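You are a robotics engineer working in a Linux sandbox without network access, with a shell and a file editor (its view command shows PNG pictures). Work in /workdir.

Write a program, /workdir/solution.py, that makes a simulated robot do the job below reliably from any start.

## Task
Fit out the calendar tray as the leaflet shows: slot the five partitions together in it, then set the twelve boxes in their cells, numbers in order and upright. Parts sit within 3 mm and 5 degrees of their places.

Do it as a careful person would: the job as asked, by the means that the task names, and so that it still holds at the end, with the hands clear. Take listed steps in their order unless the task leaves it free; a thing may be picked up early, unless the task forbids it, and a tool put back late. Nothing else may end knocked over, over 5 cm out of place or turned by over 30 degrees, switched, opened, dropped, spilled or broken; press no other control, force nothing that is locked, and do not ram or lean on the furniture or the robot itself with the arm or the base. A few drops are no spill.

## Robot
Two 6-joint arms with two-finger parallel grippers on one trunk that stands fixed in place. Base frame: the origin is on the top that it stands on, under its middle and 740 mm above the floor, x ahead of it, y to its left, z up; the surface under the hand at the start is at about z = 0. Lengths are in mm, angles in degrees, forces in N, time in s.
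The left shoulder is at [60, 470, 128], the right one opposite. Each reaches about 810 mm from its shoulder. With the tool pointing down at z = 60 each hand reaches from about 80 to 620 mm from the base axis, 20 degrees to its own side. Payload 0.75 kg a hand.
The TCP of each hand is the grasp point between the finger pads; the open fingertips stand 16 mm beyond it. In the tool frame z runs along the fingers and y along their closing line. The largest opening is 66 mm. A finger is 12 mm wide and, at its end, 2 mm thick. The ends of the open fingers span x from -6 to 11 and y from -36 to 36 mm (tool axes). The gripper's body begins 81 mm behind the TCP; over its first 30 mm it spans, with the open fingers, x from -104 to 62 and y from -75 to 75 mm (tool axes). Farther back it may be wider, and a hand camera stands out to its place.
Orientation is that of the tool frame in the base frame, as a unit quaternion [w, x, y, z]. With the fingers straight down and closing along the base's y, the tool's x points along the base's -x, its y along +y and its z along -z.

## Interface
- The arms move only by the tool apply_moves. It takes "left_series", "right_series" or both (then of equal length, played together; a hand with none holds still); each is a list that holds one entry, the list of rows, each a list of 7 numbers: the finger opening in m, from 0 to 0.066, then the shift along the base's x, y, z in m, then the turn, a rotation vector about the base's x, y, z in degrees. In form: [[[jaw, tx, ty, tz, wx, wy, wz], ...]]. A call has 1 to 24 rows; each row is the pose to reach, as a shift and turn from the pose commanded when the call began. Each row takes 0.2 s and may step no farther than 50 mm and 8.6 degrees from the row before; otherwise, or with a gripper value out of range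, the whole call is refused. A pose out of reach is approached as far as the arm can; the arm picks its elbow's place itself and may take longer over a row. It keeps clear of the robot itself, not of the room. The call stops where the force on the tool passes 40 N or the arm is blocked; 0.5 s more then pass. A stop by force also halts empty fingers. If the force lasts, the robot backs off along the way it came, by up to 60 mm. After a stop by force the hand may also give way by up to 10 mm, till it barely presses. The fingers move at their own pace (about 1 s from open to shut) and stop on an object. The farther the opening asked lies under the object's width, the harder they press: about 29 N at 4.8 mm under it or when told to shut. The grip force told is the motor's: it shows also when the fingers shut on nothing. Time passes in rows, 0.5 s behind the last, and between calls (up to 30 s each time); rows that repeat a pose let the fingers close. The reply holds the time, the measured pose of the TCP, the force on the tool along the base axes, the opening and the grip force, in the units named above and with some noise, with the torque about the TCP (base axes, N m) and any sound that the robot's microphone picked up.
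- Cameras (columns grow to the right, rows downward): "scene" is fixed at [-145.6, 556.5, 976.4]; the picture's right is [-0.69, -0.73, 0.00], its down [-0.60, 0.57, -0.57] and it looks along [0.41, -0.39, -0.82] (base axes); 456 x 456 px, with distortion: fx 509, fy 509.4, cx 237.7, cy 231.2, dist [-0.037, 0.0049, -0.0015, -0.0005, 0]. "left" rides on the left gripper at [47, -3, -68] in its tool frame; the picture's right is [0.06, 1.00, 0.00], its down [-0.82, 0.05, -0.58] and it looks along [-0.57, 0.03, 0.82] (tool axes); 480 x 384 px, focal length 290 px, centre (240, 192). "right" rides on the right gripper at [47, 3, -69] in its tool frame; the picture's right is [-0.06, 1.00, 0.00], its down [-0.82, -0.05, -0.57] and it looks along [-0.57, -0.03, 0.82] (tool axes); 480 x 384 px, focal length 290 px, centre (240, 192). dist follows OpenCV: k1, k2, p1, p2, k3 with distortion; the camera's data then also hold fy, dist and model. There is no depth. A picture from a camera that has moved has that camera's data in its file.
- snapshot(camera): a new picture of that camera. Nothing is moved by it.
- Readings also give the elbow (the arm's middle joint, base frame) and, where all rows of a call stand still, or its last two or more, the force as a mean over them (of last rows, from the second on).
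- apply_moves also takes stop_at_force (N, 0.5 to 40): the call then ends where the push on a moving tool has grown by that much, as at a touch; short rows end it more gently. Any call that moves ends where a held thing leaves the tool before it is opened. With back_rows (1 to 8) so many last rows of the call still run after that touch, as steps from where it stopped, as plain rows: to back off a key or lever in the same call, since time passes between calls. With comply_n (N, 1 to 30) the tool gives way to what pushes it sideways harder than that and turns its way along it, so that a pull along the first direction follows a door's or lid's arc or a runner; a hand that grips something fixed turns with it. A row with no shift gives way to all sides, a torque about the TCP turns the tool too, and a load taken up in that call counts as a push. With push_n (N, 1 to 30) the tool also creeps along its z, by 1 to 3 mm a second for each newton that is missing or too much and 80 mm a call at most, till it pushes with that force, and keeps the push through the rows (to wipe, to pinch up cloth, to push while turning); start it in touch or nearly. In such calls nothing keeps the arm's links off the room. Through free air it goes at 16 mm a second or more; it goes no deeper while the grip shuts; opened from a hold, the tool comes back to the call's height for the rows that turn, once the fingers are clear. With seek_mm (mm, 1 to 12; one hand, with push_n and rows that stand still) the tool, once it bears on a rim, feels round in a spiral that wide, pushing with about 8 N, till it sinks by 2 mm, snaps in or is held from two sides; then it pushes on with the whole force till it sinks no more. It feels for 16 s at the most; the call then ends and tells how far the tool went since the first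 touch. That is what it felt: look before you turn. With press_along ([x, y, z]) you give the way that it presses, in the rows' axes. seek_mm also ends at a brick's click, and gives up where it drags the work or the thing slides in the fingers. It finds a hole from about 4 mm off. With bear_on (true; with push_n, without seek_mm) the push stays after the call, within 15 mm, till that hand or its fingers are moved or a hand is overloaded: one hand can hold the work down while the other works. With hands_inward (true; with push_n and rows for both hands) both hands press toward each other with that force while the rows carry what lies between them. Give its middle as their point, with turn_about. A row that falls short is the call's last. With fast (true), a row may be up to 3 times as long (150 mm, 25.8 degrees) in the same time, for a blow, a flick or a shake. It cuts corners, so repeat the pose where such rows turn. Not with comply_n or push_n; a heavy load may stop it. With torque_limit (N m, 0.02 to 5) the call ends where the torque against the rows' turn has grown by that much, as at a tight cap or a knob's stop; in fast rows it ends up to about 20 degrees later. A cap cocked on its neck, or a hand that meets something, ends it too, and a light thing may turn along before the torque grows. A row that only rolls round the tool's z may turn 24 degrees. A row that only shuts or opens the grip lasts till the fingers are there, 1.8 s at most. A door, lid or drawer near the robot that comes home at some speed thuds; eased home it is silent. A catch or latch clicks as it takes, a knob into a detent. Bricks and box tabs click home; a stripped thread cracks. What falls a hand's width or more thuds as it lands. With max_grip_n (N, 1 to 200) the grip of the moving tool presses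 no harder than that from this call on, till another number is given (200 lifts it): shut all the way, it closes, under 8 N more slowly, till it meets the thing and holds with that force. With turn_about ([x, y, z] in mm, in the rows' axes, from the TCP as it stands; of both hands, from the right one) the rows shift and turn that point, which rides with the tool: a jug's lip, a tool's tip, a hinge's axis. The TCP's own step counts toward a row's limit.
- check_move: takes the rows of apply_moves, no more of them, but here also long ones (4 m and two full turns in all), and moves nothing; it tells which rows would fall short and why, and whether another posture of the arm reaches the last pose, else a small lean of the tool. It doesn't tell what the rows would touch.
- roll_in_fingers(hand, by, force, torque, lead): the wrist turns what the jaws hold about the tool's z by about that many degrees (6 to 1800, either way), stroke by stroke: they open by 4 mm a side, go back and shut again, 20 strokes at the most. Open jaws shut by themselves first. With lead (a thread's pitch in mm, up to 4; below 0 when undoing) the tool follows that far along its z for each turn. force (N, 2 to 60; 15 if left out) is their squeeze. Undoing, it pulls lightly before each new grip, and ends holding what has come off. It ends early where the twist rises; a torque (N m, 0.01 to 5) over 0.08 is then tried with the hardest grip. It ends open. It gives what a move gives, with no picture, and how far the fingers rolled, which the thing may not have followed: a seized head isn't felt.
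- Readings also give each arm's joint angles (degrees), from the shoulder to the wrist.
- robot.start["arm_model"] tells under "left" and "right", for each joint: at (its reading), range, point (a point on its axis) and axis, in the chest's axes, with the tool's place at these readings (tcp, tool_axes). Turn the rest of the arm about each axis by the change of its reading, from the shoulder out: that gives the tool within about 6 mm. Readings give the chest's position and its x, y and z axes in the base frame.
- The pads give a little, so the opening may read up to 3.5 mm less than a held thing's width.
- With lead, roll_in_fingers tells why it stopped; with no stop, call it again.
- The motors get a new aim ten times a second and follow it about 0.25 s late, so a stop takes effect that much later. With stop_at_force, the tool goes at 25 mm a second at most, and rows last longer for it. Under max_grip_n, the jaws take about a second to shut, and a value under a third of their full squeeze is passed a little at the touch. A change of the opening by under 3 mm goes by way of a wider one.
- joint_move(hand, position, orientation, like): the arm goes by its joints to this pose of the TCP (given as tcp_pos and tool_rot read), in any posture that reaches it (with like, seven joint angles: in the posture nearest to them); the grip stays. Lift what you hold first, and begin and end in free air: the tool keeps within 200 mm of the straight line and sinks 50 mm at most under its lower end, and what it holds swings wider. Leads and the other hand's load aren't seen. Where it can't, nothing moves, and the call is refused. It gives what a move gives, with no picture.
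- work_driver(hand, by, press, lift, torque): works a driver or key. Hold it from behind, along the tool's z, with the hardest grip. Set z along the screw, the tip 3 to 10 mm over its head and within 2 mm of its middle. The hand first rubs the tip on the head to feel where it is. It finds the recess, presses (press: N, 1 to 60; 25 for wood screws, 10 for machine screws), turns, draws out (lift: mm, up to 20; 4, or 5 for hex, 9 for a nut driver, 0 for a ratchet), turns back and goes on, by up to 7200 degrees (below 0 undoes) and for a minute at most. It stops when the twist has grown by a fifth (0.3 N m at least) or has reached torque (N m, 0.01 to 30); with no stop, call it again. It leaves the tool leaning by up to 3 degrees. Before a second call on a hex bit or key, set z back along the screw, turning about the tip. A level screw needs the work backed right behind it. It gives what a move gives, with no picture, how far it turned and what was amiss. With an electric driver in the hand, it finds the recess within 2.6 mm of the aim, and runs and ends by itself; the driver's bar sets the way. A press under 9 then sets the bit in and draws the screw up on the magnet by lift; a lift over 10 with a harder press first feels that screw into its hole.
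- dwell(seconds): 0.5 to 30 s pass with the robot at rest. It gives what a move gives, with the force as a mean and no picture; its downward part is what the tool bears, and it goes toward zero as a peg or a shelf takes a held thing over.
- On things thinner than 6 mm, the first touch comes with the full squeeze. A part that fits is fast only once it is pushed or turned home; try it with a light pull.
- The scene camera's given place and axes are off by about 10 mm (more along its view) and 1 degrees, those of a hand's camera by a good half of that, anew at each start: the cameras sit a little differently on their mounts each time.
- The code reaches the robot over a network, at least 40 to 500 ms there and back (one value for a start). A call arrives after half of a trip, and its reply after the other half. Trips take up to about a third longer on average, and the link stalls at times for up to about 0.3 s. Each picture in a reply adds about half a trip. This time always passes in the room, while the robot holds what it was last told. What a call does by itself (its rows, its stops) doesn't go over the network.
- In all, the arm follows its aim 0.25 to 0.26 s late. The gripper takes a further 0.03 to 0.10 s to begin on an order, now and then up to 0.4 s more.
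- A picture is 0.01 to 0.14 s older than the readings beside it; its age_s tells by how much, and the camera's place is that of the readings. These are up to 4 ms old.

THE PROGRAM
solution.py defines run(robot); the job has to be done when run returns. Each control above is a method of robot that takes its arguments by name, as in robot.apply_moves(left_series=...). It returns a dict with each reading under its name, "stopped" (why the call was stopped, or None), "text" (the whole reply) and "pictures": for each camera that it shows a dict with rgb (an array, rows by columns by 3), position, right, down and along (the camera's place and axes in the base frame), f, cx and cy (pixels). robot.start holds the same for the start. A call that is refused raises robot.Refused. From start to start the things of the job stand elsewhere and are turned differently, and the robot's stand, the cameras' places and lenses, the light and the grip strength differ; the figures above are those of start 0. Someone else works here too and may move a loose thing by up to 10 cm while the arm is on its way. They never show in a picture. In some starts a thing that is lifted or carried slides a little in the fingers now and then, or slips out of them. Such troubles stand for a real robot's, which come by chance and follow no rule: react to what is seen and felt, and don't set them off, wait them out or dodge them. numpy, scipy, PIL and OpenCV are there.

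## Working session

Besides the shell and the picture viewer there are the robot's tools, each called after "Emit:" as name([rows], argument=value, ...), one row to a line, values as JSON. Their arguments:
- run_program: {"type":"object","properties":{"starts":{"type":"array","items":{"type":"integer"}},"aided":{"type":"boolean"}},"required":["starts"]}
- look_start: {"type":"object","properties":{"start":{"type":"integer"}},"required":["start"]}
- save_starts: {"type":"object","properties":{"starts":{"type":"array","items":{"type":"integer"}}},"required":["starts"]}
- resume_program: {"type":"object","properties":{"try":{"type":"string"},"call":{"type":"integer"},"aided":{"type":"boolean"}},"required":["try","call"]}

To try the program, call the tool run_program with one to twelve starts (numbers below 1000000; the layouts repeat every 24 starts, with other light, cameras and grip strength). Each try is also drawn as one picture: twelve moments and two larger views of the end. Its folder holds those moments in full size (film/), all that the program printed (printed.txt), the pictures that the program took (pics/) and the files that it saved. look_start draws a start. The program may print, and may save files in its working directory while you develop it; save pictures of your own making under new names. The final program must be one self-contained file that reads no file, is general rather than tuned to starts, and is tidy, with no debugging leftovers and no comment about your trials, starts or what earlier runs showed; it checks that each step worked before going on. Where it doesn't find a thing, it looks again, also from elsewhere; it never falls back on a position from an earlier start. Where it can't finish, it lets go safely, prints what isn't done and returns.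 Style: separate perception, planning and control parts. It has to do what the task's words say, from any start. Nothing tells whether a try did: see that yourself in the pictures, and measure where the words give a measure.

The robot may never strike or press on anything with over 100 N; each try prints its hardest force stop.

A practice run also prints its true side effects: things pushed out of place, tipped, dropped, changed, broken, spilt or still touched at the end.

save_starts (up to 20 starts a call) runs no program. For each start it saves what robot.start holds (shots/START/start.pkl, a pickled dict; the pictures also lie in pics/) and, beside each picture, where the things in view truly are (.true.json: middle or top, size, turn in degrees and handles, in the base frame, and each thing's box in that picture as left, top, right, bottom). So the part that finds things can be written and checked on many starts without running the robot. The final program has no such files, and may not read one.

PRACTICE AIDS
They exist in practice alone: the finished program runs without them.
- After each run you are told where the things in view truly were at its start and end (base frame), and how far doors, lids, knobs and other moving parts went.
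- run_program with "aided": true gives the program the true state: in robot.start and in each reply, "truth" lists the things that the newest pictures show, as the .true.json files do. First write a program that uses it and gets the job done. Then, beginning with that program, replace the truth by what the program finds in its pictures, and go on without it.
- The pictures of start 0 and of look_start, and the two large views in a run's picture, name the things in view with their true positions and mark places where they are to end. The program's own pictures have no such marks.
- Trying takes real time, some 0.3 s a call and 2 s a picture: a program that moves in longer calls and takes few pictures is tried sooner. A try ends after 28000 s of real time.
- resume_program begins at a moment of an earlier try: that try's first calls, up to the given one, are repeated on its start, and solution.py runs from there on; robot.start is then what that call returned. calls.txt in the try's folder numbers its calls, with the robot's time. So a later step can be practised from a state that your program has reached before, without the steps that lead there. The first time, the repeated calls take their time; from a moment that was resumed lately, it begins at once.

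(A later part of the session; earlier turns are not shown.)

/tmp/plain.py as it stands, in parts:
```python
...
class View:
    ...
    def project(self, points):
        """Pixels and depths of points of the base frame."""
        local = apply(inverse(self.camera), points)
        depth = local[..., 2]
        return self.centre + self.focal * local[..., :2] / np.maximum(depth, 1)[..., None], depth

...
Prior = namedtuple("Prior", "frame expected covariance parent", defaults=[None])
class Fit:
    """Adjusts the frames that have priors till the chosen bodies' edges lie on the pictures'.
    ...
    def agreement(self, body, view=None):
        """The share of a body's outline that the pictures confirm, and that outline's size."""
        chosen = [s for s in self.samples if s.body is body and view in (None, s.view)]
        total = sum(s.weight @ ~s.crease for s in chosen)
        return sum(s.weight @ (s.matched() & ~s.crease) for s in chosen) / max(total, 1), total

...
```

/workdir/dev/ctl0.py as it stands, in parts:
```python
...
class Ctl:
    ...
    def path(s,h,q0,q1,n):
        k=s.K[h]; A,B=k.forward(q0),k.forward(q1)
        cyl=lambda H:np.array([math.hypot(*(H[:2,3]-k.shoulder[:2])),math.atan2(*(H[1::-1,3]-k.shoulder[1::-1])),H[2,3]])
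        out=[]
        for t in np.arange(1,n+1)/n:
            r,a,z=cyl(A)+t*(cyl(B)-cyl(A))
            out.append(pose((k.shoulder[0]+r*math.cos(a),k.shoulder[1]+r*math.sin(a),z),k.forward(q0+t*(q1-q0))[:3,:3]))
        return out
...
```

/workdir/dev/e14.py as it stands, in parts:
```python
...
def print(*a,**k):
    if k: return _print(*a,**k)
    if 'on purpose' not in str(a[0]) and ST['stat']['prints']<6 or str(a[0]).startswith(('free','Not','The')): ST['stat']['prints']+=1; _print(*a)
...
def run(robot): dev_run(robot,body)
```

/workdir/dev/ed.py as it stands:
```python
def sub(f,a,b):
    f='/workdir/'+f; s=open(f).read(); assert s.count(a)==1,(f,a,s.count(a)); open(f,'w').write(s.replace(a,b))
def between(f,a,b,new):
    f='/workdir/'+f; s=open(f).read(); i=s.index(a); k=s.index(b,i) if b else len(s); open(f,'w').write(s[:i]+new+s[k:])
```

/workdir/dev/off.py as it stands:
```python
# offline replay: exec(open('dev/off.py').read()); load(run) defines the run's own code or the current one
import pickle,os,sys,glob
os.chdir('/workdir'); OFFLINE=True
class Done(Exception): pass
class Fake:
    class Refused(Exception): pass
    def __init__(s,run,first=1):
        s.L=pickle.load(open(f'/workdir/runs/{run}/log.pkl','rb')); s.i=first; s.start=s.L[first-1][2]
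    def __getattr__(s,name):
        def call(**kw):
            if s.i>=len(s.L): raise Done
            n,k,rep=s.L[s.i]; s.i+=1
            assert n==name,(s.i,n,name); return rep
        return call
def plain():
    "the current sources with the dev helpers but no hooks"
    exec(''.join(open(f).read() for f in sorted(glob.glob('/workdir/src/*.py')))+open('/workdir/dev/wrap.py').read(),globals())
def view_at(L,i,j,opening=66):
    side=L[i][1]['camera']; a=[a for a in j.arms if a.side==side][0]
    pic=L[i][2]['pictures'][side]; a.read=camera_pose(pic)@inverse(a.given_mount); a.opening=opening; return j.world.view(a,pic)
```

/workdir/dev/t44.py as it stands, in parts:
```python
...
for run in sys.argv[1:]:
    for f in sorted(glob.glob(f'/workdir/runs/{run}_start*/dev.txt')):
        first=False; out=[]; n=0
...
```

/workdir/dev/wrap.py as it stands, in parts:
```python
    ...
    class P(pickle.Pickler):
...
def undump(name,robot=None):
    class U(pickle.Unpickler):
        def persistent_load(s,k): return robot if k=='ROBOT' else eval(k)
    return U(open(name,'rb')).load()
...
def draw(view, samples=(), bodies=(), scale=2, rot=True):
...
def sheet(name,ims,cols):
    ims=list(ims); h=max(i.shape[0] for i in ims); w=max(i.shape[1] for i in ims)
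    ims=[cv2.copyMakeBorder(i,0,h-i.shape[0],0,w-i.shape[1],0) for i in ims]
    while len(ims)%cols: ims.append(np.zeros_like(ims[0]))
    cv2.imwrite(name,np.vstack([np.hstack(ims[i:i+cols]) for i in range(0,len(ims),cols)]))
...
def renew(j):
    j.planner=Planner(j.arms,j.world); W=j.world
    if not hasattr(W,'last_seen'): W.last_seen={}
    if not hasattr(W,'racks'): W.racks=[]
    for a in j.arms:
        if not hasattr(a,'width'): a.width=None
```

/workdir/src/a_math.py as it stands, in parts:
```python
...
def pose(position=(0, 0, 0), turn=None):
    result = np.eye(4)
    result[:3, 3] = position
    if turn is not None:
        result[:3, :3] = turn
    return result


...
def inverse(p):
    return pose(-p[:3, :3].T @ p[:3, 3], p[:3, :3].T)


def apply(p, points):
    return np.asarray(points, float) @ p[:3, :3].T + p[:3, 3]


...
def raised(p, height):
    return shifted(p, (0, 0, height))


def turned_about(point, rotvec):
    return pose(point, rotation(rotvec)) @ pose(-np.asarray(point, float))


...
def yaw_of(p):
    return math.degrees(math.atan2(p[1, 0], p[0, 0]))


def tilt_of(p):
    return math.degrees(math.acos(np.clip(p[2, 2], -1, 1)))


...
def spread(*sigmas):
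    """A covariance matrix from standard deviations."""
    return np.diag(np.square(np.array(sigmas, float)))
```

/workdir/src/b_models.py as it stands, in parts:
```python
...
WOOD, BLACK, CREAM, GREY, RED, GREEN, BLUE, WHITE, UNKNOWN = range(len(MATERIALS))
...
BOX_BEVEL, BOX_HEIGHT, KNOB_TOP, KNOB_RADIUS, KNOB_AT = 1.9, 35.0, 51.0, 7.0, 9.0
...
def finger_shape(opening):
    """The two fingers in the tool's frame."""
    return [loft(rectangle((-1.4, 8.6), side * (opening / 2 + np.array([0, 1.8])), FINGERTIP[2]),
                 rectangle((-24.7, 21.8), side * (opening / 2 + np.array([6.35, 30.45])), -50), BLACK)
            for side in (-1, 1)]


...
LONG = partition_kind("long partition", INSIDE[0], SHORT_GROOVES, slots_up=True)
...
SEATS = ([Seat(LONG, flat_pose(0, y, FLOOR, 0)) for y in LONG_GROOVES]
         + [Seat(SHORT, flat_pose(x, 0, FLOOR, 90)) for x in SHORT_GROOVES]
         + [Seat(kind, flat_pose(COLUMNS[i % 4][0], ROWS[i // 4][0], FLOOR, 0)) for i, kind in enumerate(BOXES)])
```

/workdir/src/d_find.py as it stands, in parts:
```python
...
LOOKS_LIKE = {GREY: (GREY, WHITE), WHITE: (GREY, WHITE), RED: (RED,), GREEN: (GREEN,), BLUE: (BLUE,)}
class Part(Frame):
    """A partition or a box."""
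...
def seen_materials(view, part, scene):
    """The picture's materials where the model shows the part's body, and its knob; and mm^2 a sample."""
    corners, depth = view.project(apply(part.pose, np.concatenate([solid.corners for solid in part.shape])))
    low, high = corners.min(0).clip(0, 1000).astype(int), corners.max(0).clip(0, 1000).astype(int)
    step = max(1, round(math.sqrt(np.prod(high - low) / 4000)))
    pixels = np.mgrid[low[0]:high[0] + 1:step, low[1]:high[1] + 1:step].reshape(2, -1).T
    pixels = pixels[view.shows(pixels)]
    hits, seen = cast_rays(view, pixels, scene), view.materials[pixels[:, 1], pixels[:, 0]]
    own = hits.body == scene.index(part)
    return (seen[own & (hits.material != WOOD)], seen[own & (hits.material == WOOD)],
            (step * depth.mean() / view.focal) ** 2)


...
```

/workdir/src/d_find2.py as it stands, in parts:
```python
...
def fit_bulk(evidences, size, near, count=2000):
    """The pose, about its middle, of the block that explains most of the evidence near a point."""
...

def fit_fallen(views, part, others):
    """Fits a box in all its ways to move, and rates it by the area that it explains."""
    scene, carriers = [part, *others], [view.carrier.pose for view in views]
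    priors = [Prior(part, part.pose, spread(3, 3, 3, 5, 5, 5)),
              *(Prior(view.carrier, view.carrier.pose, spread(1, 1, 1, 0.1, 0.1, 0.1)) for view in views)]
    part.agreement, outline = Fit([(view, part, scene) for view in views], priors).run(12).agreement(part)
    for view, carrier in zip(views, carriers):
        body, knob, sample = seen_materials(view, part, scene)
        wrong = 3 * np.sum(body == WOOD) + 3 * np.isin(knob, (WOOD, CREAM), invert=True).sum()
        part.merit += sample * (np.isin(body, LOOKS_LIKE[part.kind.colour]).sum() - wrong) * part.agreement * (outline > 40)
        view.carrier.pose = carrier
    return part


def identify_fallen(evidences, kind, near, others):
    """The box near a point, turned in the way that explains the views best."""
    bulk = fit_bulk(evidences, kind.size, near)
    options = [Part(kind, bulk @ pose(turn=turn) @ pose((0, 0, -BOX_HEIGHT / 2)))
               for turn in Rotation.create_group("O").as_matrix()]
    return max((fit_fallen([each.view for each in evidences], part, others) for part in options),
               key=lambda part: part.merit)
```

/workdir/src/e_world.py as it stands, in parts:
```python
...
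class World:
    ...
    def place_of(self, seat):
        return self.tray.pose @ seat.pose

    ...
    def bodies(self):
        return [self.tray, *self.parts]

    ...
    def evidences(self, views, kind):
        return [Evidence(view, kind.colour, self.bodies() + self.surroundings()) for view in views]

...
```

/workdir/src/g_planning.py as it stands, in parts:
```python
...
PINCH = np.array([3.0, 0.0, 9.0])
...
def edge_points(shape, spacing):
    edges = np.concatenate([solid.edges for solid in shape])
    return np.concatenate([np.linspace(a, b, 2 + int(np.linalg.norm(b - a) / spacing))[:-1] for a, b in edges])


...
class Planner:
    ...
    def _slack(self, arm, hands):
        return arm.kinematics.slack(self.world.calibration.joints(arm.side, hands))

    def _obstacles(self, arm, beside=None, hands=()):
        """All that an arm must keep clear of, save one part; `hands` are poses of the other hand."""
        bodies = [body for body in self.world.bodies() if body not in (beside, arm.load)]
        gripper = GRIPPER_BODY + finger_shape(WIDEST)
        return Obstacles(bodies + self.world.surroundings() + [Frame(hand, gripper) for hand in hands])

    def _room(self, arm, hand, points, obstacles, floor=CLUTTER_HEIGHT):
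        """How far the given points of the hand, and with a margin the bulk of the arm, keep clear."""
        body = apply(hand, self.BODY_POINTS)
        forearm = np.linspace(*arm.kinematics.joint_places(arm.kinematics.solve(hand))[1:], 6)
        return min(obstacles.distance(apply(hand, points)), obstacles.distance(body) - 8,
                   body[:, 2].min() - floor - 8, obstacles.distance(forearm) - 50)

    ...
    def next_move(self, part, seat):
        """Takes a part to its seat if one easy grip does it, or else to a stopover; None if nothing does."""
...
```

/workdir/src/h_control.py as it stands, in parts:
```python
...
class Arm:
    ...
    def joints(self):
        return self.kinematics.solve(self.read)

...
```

```bash
cd /workdir; cat > dev/t45.py <<'E'
exec(open('/workdir/dev/off.py').read()); plain()
for f in sys.argv[1:]:
    n,W,views,kind,near=undump('runs/'+f)
    ev=W.evidences(views,kind); bulk=fit_bulk(ev,kind.size,near); res=[]
    for turn in Rotation.create_group("O").as_matrix():
        p=fit_fallen(views,Part(kind,bulk@pose(turn=turn)@pose((0,0,-BOX_HEIGHT/2))),W.bodies()); res.append(p)
    print(f)
    for p in sorted(res,key=lambda p:-p.merit)[:6]:
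        t=np.zeros(4)
        for v in views:
            b,k,s=seen_materials(v,p,[p,*W.bodies()]); t+=s*np.array([np.isin(b,LOOKS_LIKE[kind.colour]).sum(),np.isin(b,(WOOD,CREAM)).sum(),np.isin(k,(WOOD,CREAM)).sum(),len(k)])
        print('  ',p.middle,round(tilt_of(p.pose)),round(yaw_of(p.pose)),round(p.agreement,2),round(p.merit),'body ok/wood, knob ok/all',t.round())
E
python dev/t45.py 029_start200/fallen{284,461,635,680,1011}.pkl 029_start203/fallen856.pkl
```

```text
029_start200/fallen284.pkl
   [294.72  28.99  62.14] 180 -3 0.89 7019 body ok/wood, knob ok/all [12114.  1623.     0.     0.]
   [294.72  28.99  62.14] 180 177 0.89 6961 body ok/wood, knob ok/all [12018.  1631.     0.     5.]
   [294.63  28.81  60.06] 0 177 0.89 6730 body ok/wood, knob ok/all [8518.  337.  894.  943.]
   [294.57  30.56  54.3 ] 178 87 0.62 4694 body ok/wood, knob ok/all [11586.  1411.     0.     0.]
   [294.56  30.53  54.42] 178 -93 0.61 4588 body ok/wood, knob ok/all [11514.  1419.     0.     3.]
   [294.64  28.79  60.36] 0 -3 0.74 2694 body ok/wood, knob ok/all [7852.  887.  328.  937.]
029_start200/fallen461.pkl
   [371.34 -60.69  49.3 ] 150 -89 0.93 10212 body ok/wood, knob ok/all [14467.  1426.     0.     0.]
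   [371.34 -60.7   49.31] 150 91 0.93 9711 body ok/wood, knob ok/all [13762.  1370.     0.     0.]
   [372.35 -60.66  47.55] 30 -89 0.92 8490 body ok/wood, knob ok/all [9794.  196.  771.  911.]
   [370.76 -58.04  44.8 ] 145 -180 0.56 5341 body ok/wood, knob ok/all [13123.  1412.     0.     0.]
   [370.76 -57.44  44.85] 145 0 0.56 5301 body ok/wood, knob ok/all [12955.  1410.     0.    10.]
   [370.92 -60.19  40.76] 125 91 0.55 5141 body ok/wood, knob ok/all [12585.  1308.     0.     8.]
029_start200/fallen635.pkl
   [315.59  50.64  62.41] 179 -89 0.95 7521 body ok/wood, knob ok/all [10866.  1151.     0.     0.]
   [315.59  50.64  62.41] 179 91 0.92 7246 body ok/wood, knob ok/all [10904.  1139.     0.    45.]
   [315.53  50.56  60.4 ] 0 -89 0.91 6575 body ok/wood, knob ok/all [7718.  114.  819.  937.]
   [315.53  49.7   58.41] 180 1 0.72 5586 body ok/wood, knob ok/all [10742.  1072.     0.     0.]
   [315.51  50.6   58.45] 180 -179 0.72 5446 body ok/wood, knob ok/all [10708.  1070.     0.    32.]
   [311.83  50.19  57.14] 90 91 0.51 2504 body ok/wood, knob ok/all [8886.  879.    3.  561.]
029_start200/fallen680.pkl
   [195.62 -91.37  20.17] 93 147 0.64 4514 body ok/wood, knob ok/all [8354. 1422.  549.  626.]
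   [195.7  -91.45  20.38] 93 -33 0.61 4313 body ok/wood, knob ok/all [8341. 1474.  576.  621.]
   [196.78 -90.17  24.61] 93 -121 0.69 3688 body ok/wood, knob ok/all [8627. 1851.  492.  506.]
   [197.4  -92.41  20.57] 88 -35 0.59 3574 body ok/wood, knob ok/all [8147. 1666.  504.  625.]
   [197.35 -92.38  20.33] 87 147 0.59 3530 body ok/wood, knob ok/all [8100. 1747.  540.  643.]
   [196.74 -90.17  24.51] 93 59 0.69 3388 body ok/wood, knob ok/all [7866. 1574.  674.  755.]
029_start200/fallen1011.pkl
   [258.07 -26.4   61.31] 8 89 0.61 3408 body ok/wood, knob ok/all [6901.  468.  710.  935.]
   [258.25 -26.32  61.01] 172 89 0.49 3272 body ok/wood, knob ok/all [9786. 1288.    0.   67.]
   [259.64 -26.24  58.87] 170 -1 0.47 3143 body ok/wood, knob ok/all [9708. 1222.    0.   36.]
   [257.24 -26.47  61.31] 171 -92 0.46 3142 body ok/wood, knob ok/all [9875. 1411.    0.    0.]
   [259.12 -27.44  58.55] 170 180 0.45 3092 body ok/wood, knob ok/all [9707. 1217.    0.   20.]
   [257.35 -25.06  60.13] 100 89 0.42 1913 body ok/wood, knob ok/all [8371. 1315.  189.  446.]
029_start203/fallen856.pkl
   [ 276.42 -162.11   52.21] 148 -90 0.48 4147 body ok/wood, knob ok/all [10880.   991.     0.     0.]
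   [ 276.07 -161.77   50.05] 142 -12 0.44 3682 body ok/wood, knob ok/all [10500.   959.     0.    13.]
   [ 276.21 -161.77   50.01] 142 169 0.44 3460 body ok/wood, knob ok/all [10258.   965.     0.    50.]
   [ 274.76 -163.86   52.41] 152 95 0.37 2792 body ok/wood, knob ok/all [10379.  1182.     0.    27.]
   [ 280.04 -157.28   52.13] 112 -148 0.38 2780 body ok/wood, knob ok/all [9464.  754.    0.  187.]
   [ 277.96 -157.29   52.45] 109 33 0.33 2087 body ok/wood, knob ok/all [8987.  713.  120.  468.]
```

```bash
cd /workdir; python - <<'E'
import cv2,numpy as np
ims=[cv2.resize(cv2.imread(f'runs/{f}'),None,fx=.5,fy=.5,interpolation=cv2.INTER_AREA) for f in ['029_start200/284fallen.png','029_start200/680fallen.png','029_start200/1011fallen.png','029_start203/856fallen.png']]
cv2.imwrite('view/a.png',np.vstack([np.hstack(ims[:2]),np.hstack(ims[2:])]))
E
```

```text
(no output)
```

View /workdir/view/a.png

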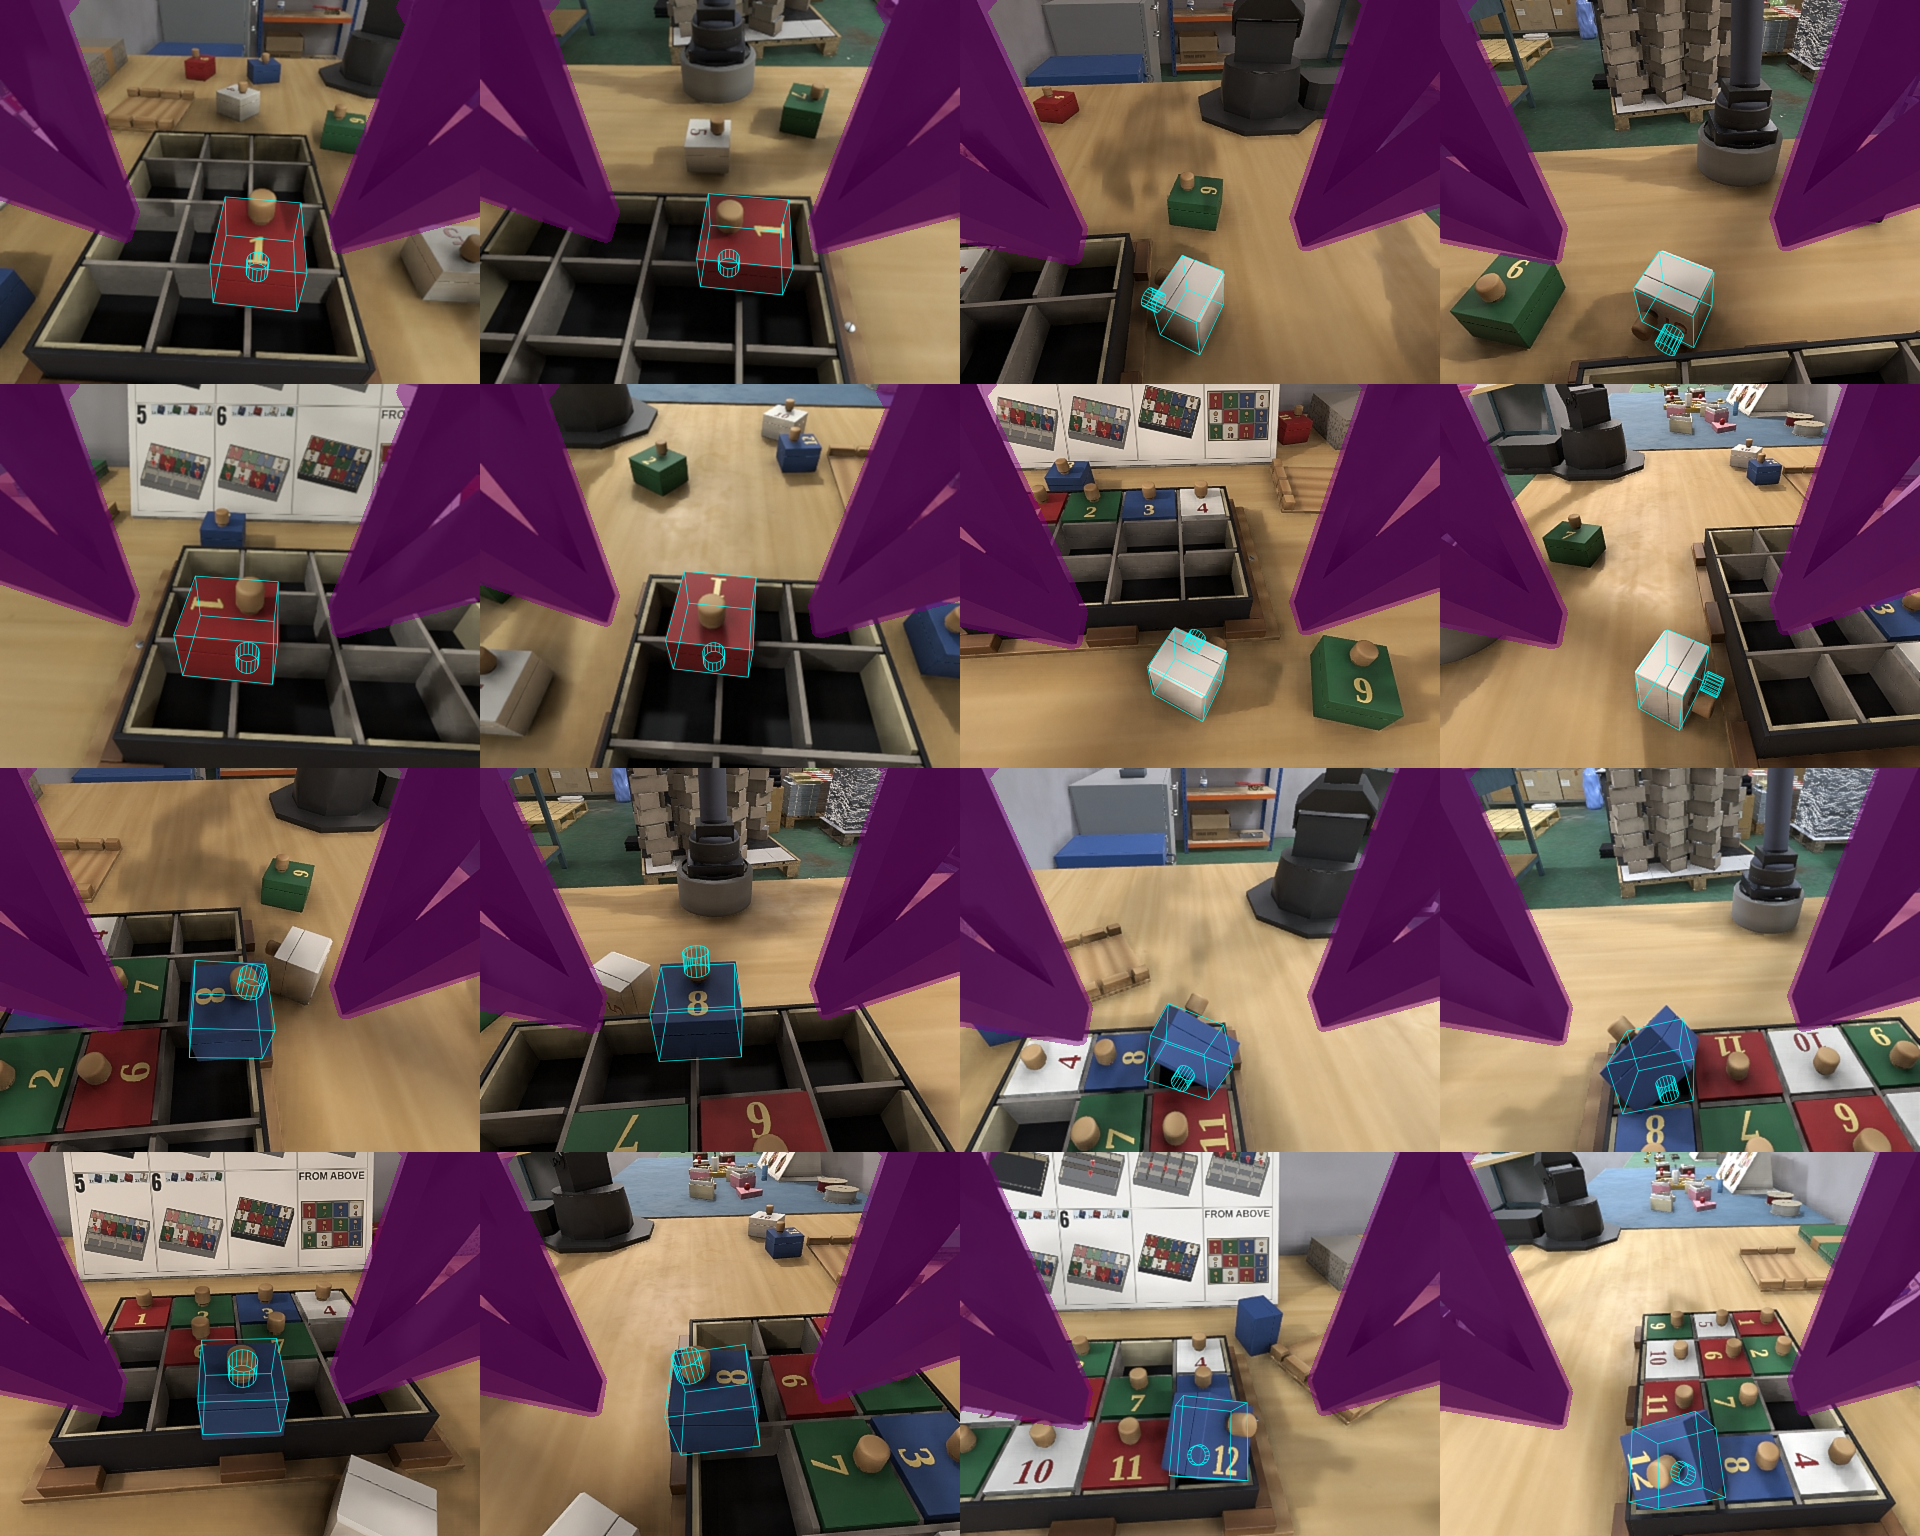

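```bash
cd /workdir; git mv 2>/dev/null; cp -r src /tmp/src_029; python - <<'E'
exec(open('dev/ed.py').read())
sub('src/d_find.py',"""    corners, depth = view.project(apply(part.pose, np.concatenate([solid.corners for solid in part.shape])))
""","""    corners = view.project(apply(part.pose, np.concatenate([solid.corners for solid in part.shape])))[0]
""")
sub('src/d_find.py',"(step * depth.mean() / view.focal) ** 2)","(step * view.project(part.middle)[1] / view.focal) ** 2)")
between('src/d_find2.py','def fit_fallen',None,'''def fit_fallen(views, part, others):
    """Fits a box in all its ways to move, and rates it by the area that it and its knob explain."""
    scene, carriers = [part, *others], [view.carrier.pose for view in views]
    priors = [Prior(part, part.pose, spread(4, 4, 4, 8, 8, 8)),
              *(Prior(view.carrier, view.carrier.pose, spread(1, 1, 1, 0.1, 0.1, 0.1)) for view in views)]
    part.agreement, outline = Fit([(view, part, scene) for view in views], priors).run(18).agreement(part)
    for view, carrier in zip(views, carriers):
        body, knob, sample = seen_materials(view, part, scene)
        area = np.isin(body, LOOKS_LIKE[part.kind.colour]).sum() - np.sum(body == WOOD)
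        area += np.where(np.isin(knob, (WOOD, CREAM)), 1, -2).sum()
        part.merit += sample * area * part.agreement ** 2 * (outline > 40)
        view.carrier.pose = carrier
    return part


def identify_fallen(evidences, kind, near, others):
    """The box near a point, turned in the way that explains the views best."""
    views, centre = [each.view for each in evidences], pose((0, 0, BOX_HEIGHT / 2))
    bulk, rated = fit_bulk(evidences, kind.size, near), []
    for _ in range(3):
        rated += [fit_fallen(views, Part(kind, bulk @ pose(turn=turn) @ inverse(centre)), others)
                  for turn in Rotation.create_group("O").as_matrix()]
        best = max(rated, key=lambda part: part.merit)
        if best.agreement > 0.85:
            break
        bulk = best.pose @ centre
    return best
''')
E
cat > dev/t46.py <<'E'
exec(open('/workdir/dev/off.py').read()); plain(); import re
from multiprocessing import Pool
cv2.setNumThreads(1)
def one(f):
    n,W,views,kind,near=undump(f); t0=time.process_time()
    l=[l for l in open(os.path.dirname(f)+'/dev.txt') if f'[{n}] FALLEN' in l][0]; true=l[l.index(' true ')+6:l.index(' cpu')]
    p=identify_fallen(W.evidences(views,kind),kind,near,W.bodies())
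    sheet(f'view/f{f[14:17]}_{n}.png',[draw(v,(),[p],scale=1) for v in views],4)
    return f'{f[14:17]} {n} {kind.name} {apply(p.pose,(0,0,25.5)).round()} {yaw_of(p.pose):.0f} {tilt_of(p.pose):.0f} a {p.agreement:.2f} m {p.merit:.0f} | {true} {time.process_time()-t0:.0f}s'
fs=sorted(f for a in sys.argv[1:] for f in glob.glob('runs/'+a))
with Pool(2) as P:
    for r in P.imap(one,fs): print(r)
E
OMP_NUM_THREADS=1 OPENBLAS_NUM_THREADS=1 python dev/t46.py '029*/fallen*.pkl'
```

```text
200 1011 box 8 [257. -26.  69.] 89 3 a 0.96 m 8713 | ([259, -24, 69], 88.0, 4) 6s
200 1037 box 8 [257. -26.  69.] 89 3 a 0.96 m 8716 | ([259, -24, 69], 88.0, 4) 5s
200 1081 box 8 [153. 116.  21.] 14 91 a 0.82 m 5684 | ([158, 119, 22], -151.0, 90) 17s
200 284 box 1 [295.  29.  68.] 177 0 a 0.88 m 8432 | ([297, 31, 68], 176.0, 0) 6s
200 328 box 1 [204. -93.  25.] 59 92 a 0.89 m 8635 | ([205, -91, 24], 59.0, 90) 5s
200 461 box 3 [368. -61.  54.] -89 30 a 0.92 m 10691 | ([370, -60, 54], -90.0, 30) 6s
200 504 box 3 [ 197. -116.   25.] 60 92 a 0.89 m 8866 | ([199, -114, 24], 60.0, 90) 5s
200 635 box 5 [316.  51.  68.] -89 0 a 0.91 m 8138 | ([318, 52, 68], -90.0, 0) 6s
200 680 box 5 [204. -94.  24.] 59 93 a 0.69 m 3638 | ([205, -94, 22], 176.0, 90) 11s
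200 703 box 5 [203. -95.  20.] -32 93 a 0.70 m 4179 | ([205, -94, 22], 176.0, 90) 11s
200 752 box 6 [325.  -6.  68.] -90 0 a 0.89 m 8767 | ([327, -4, 68], -90.0, 0) 6s
200 793 box 6 [ 210. -158.   27.] -51 74 a 0.91 m 9941 | ([211, -156, 27], -51.0, 73) 5s
200 832 box 6 [154. -68.  22.] -133 88 a 0.89 m 8623 | ([144, -55, 21], 46.0, 90) 6s
200 873 box 6 [205. 181.  21.] -60 91 a 0.96 m 10752 | ([209, 184, 21], -60.0, 90) 5s
201 345 box 2 [260. 245.  26.] -23 90 a 0.93 m 10643 | ([261, 245, 24], -23.0, 90) 5s
201 375 box 2 [259. 246.  24.] -22 92 a 0.71 m 6046 | ([261, 245, 24], -23.0, 90) 12s
201 550 box 6 [324.  98.  36.] -89 0 a 0.87 m 6319 | ([326, 98, 36], -90.0, 0) 5s
201 580 box 6 [324.  98.  36.] -90 1 a 0.90 m 6756 | ([325, 98, 36], -90.0, 0) 6s
202 1002 box 11 [ 183. -203.   25.] -120 91 a 0.84 m 9014 | ([179, -204, 24], -121.0, 90) 13s
202 1027 box 11 [ 129. -156.   24.] -121 92 a 0.92 m 10499 | ([125, -157, 24], -121.0, 90) 6s
202 366 box 2 [374. -47.  54.] -90 30 a 0.88 m 9876 | ([370, -50, 54], -90.0, 30) 6s
202 411 box 2 [ 202. -139.   25.] 60 91 a 0.85 m 9121 | ([199, -141, 24], 60.0, 90) 5s
202 544 box 4 [ 371. -155.   64.] -98 37 a 0.88 m 8301 | ([367, -157, 63], -98.0, 38) 6s
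202 591 box 4 [ 191. -131.   25.] -17 91 a 0.94 m 9974 | ([189, -133, 22], 163.0, 90) 5s
202 693 box 5 [399. 103.  24.] -101 92 a 0.88 m 7011 | ([397, 102, 22], 153.0, 90) 5s
202 958 box 11 [ 320. -278.   21.] 12 152 a 0.98 m 13442 | ([316, -280, 20], 12.0, 150) 5s
203 338 box 3 [ 448. -242.   29.] 68 91 a 0.96 m 10089 | ([447, -244, 27], -82.0, 90) 5s
203 372 box 3 [ 449. -242.   30.] 56 90 a 0.82 m 6859 | ([448, -244, 27], -84.0, 90) 11s
203 442 box 4 [ 372. -163.   55.] -90 30 a 0.96 m 9800 | ([370, -164, 54], -90.0, 30) 5s
203 485 box 4 [ 192. -206.   25.] 60 91 a 0.88 m 8359 | ([190, -207, 24], 60.0, 90) 5s
203 856 box 12 [ 272. -167.   63.] -72 57 a 0.87 m 7964 | unseen 12s
203 867 box 12 [ 449. -242.   35.] -164 91 a 0.79 m 5881 | unseen 12s
203 912 box 12 [ 272. -167.   62.] -72 58 a 0.90 m 8455 | unseen 5s
```

```bash
cd /workdir; python - <<'E'
import cv2,numpy as np
cv2.imwrite('view/a.png',np.vstack([cv2.imread(f'view/{f}.png') for f in ['f200_832','f200_703','f201_375']]))
E
```

```text
(no output)
```

View /workdir/view/a.png

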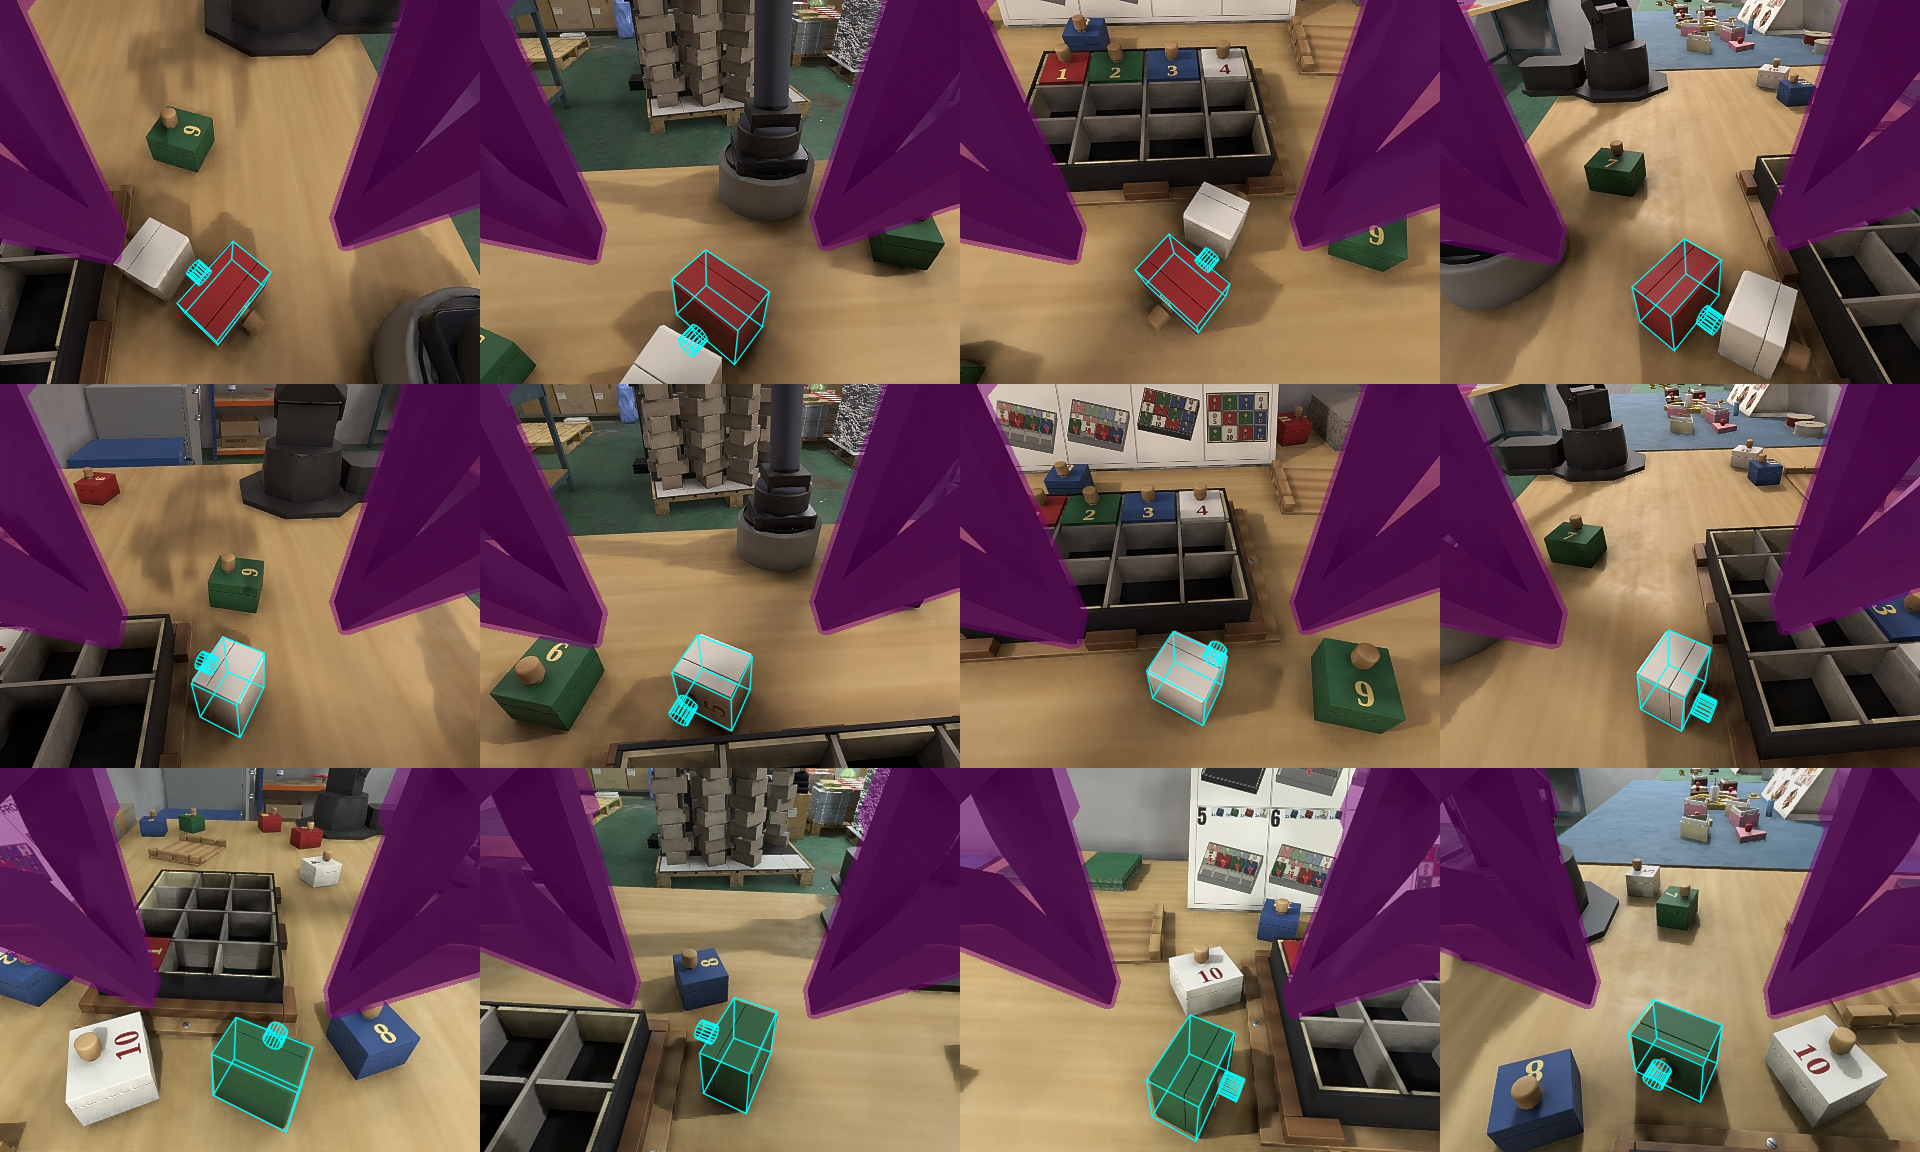

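```bash
cd /workdir; cat > dev/t47.py <<'E'
exec(open('/workdir/dev/off.py').read()); plain()
n,j=undump('runs/029_start202/ck_survey.pkl'); renew(j); W=j.world; P=j.planner; a=j.arms[0]
part=min([p for p in W.parts if p.kind is LONG],key=lambda p:p.pose[0,3]); seat=SEATS[1]; t=W.place_of(seat); print(t[:3,3],a.kinematics.limits)
m=P.next_move(part,seat); a.load=part; a.opening=2.5
for sw in (0,4,8,12,-4,-8,-12):
    a.grip=inverse(turned_about(PINCH,(0,sw,0))@inverse(m.grip.hand))
    for name,pl in (('tray',t),('rack',part.pose)):
        h=pl@a.grip; print(sw,name,W.calibration.joints('left',h),P._slack(a,np.array([h,raised(h,40)])),round(P._room(a,h,edge_points(finger_shape(2.5),5),P._obstacles(a)),1))
E
python dev/t47.py; cat runs/0{18,19,20,21,22}_start*/dev.txt | grep -c 'askew'; cat runs/022_start*/dev.txt | grep 'INSERT FAILED' | cut -d']' -f2 | sort | uniq -c; cat runs/022_start*/printed.txt | grep -o "'P[0-9][+-]': [0-9]*" | awk '{a[$1]+=$2} END{for(k in a) print k,a[k]}'
```

```text
[304.71 -78.25  10.  ] [[-175.  175.]
 [-104.   70.]
 [  20.  178.]
 [-175.  175.]
 [-105.  126.]
 [-175.  175.]]
0 tray [ 63.64  45.88  57.24   8.18  63.91 154.02] [20.98 20.16] 7.1
0 rack [ 35.71  31.32  84.86 -13.54  70.29 -57.23] [38.68 41.79] 9.6
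4 tray [ 64.28  49.15  50.4    5.87  70.94 155.89] [19.11 18.54] 7.3
4 rack [ 34.14  30.03  86.4   -9.96  67.81 -59.99] [39.97 43.08] 13.4
8 tray [ 64.89  53.24  42.11   3.89  78.68 157.31] [16.76 15.45] 7.5
8 rack [ 32.51  28.89  87.87  -6.16  65.51 -63.07] [41.11 44.24] 14.7
12 tray [ 65.49  59.01  30.65   2.12  87.98 158.32] [10.65 -4.49] 7.8
12 rack [ 30.83  27.9   89.27  -2.13  63.43 -66.46] [42.1  45.26] 15.2
-4 tray [ 62.99  43.17  63.17  10.93  57.34 151.61] [23.39 22.23] 6.2
-4 rack [ 37.22  32.74  83.27 -16.9   72.91 -54.77] [37.26 40.38] 0.6
-8 tray [ 62.32  40.92  68.44  14.28  51.15 148.52] [26.48 24.87] -3.0
-8 rack [ 38.65  34.29  81.62 -20.07  75.65 -52.6 ] [35.71 38.85] -8.6
-12 tray [ 61.64  39.04  73.18  18.45  45.3  144.54] [30.46 28.22] -12.4
-12 rack [ 40.    35.96  79.92 -23.07  78.48 -50.71] [34.04 37.22] -18.1
0
      2  INSERT FAILED it can't be made out in the hand
      8  INSERT FAILED it has caught on an edge
'P0-': 6
'P1-': 2
'P0+': 62
'P1+': 4
'P2+': 2
```

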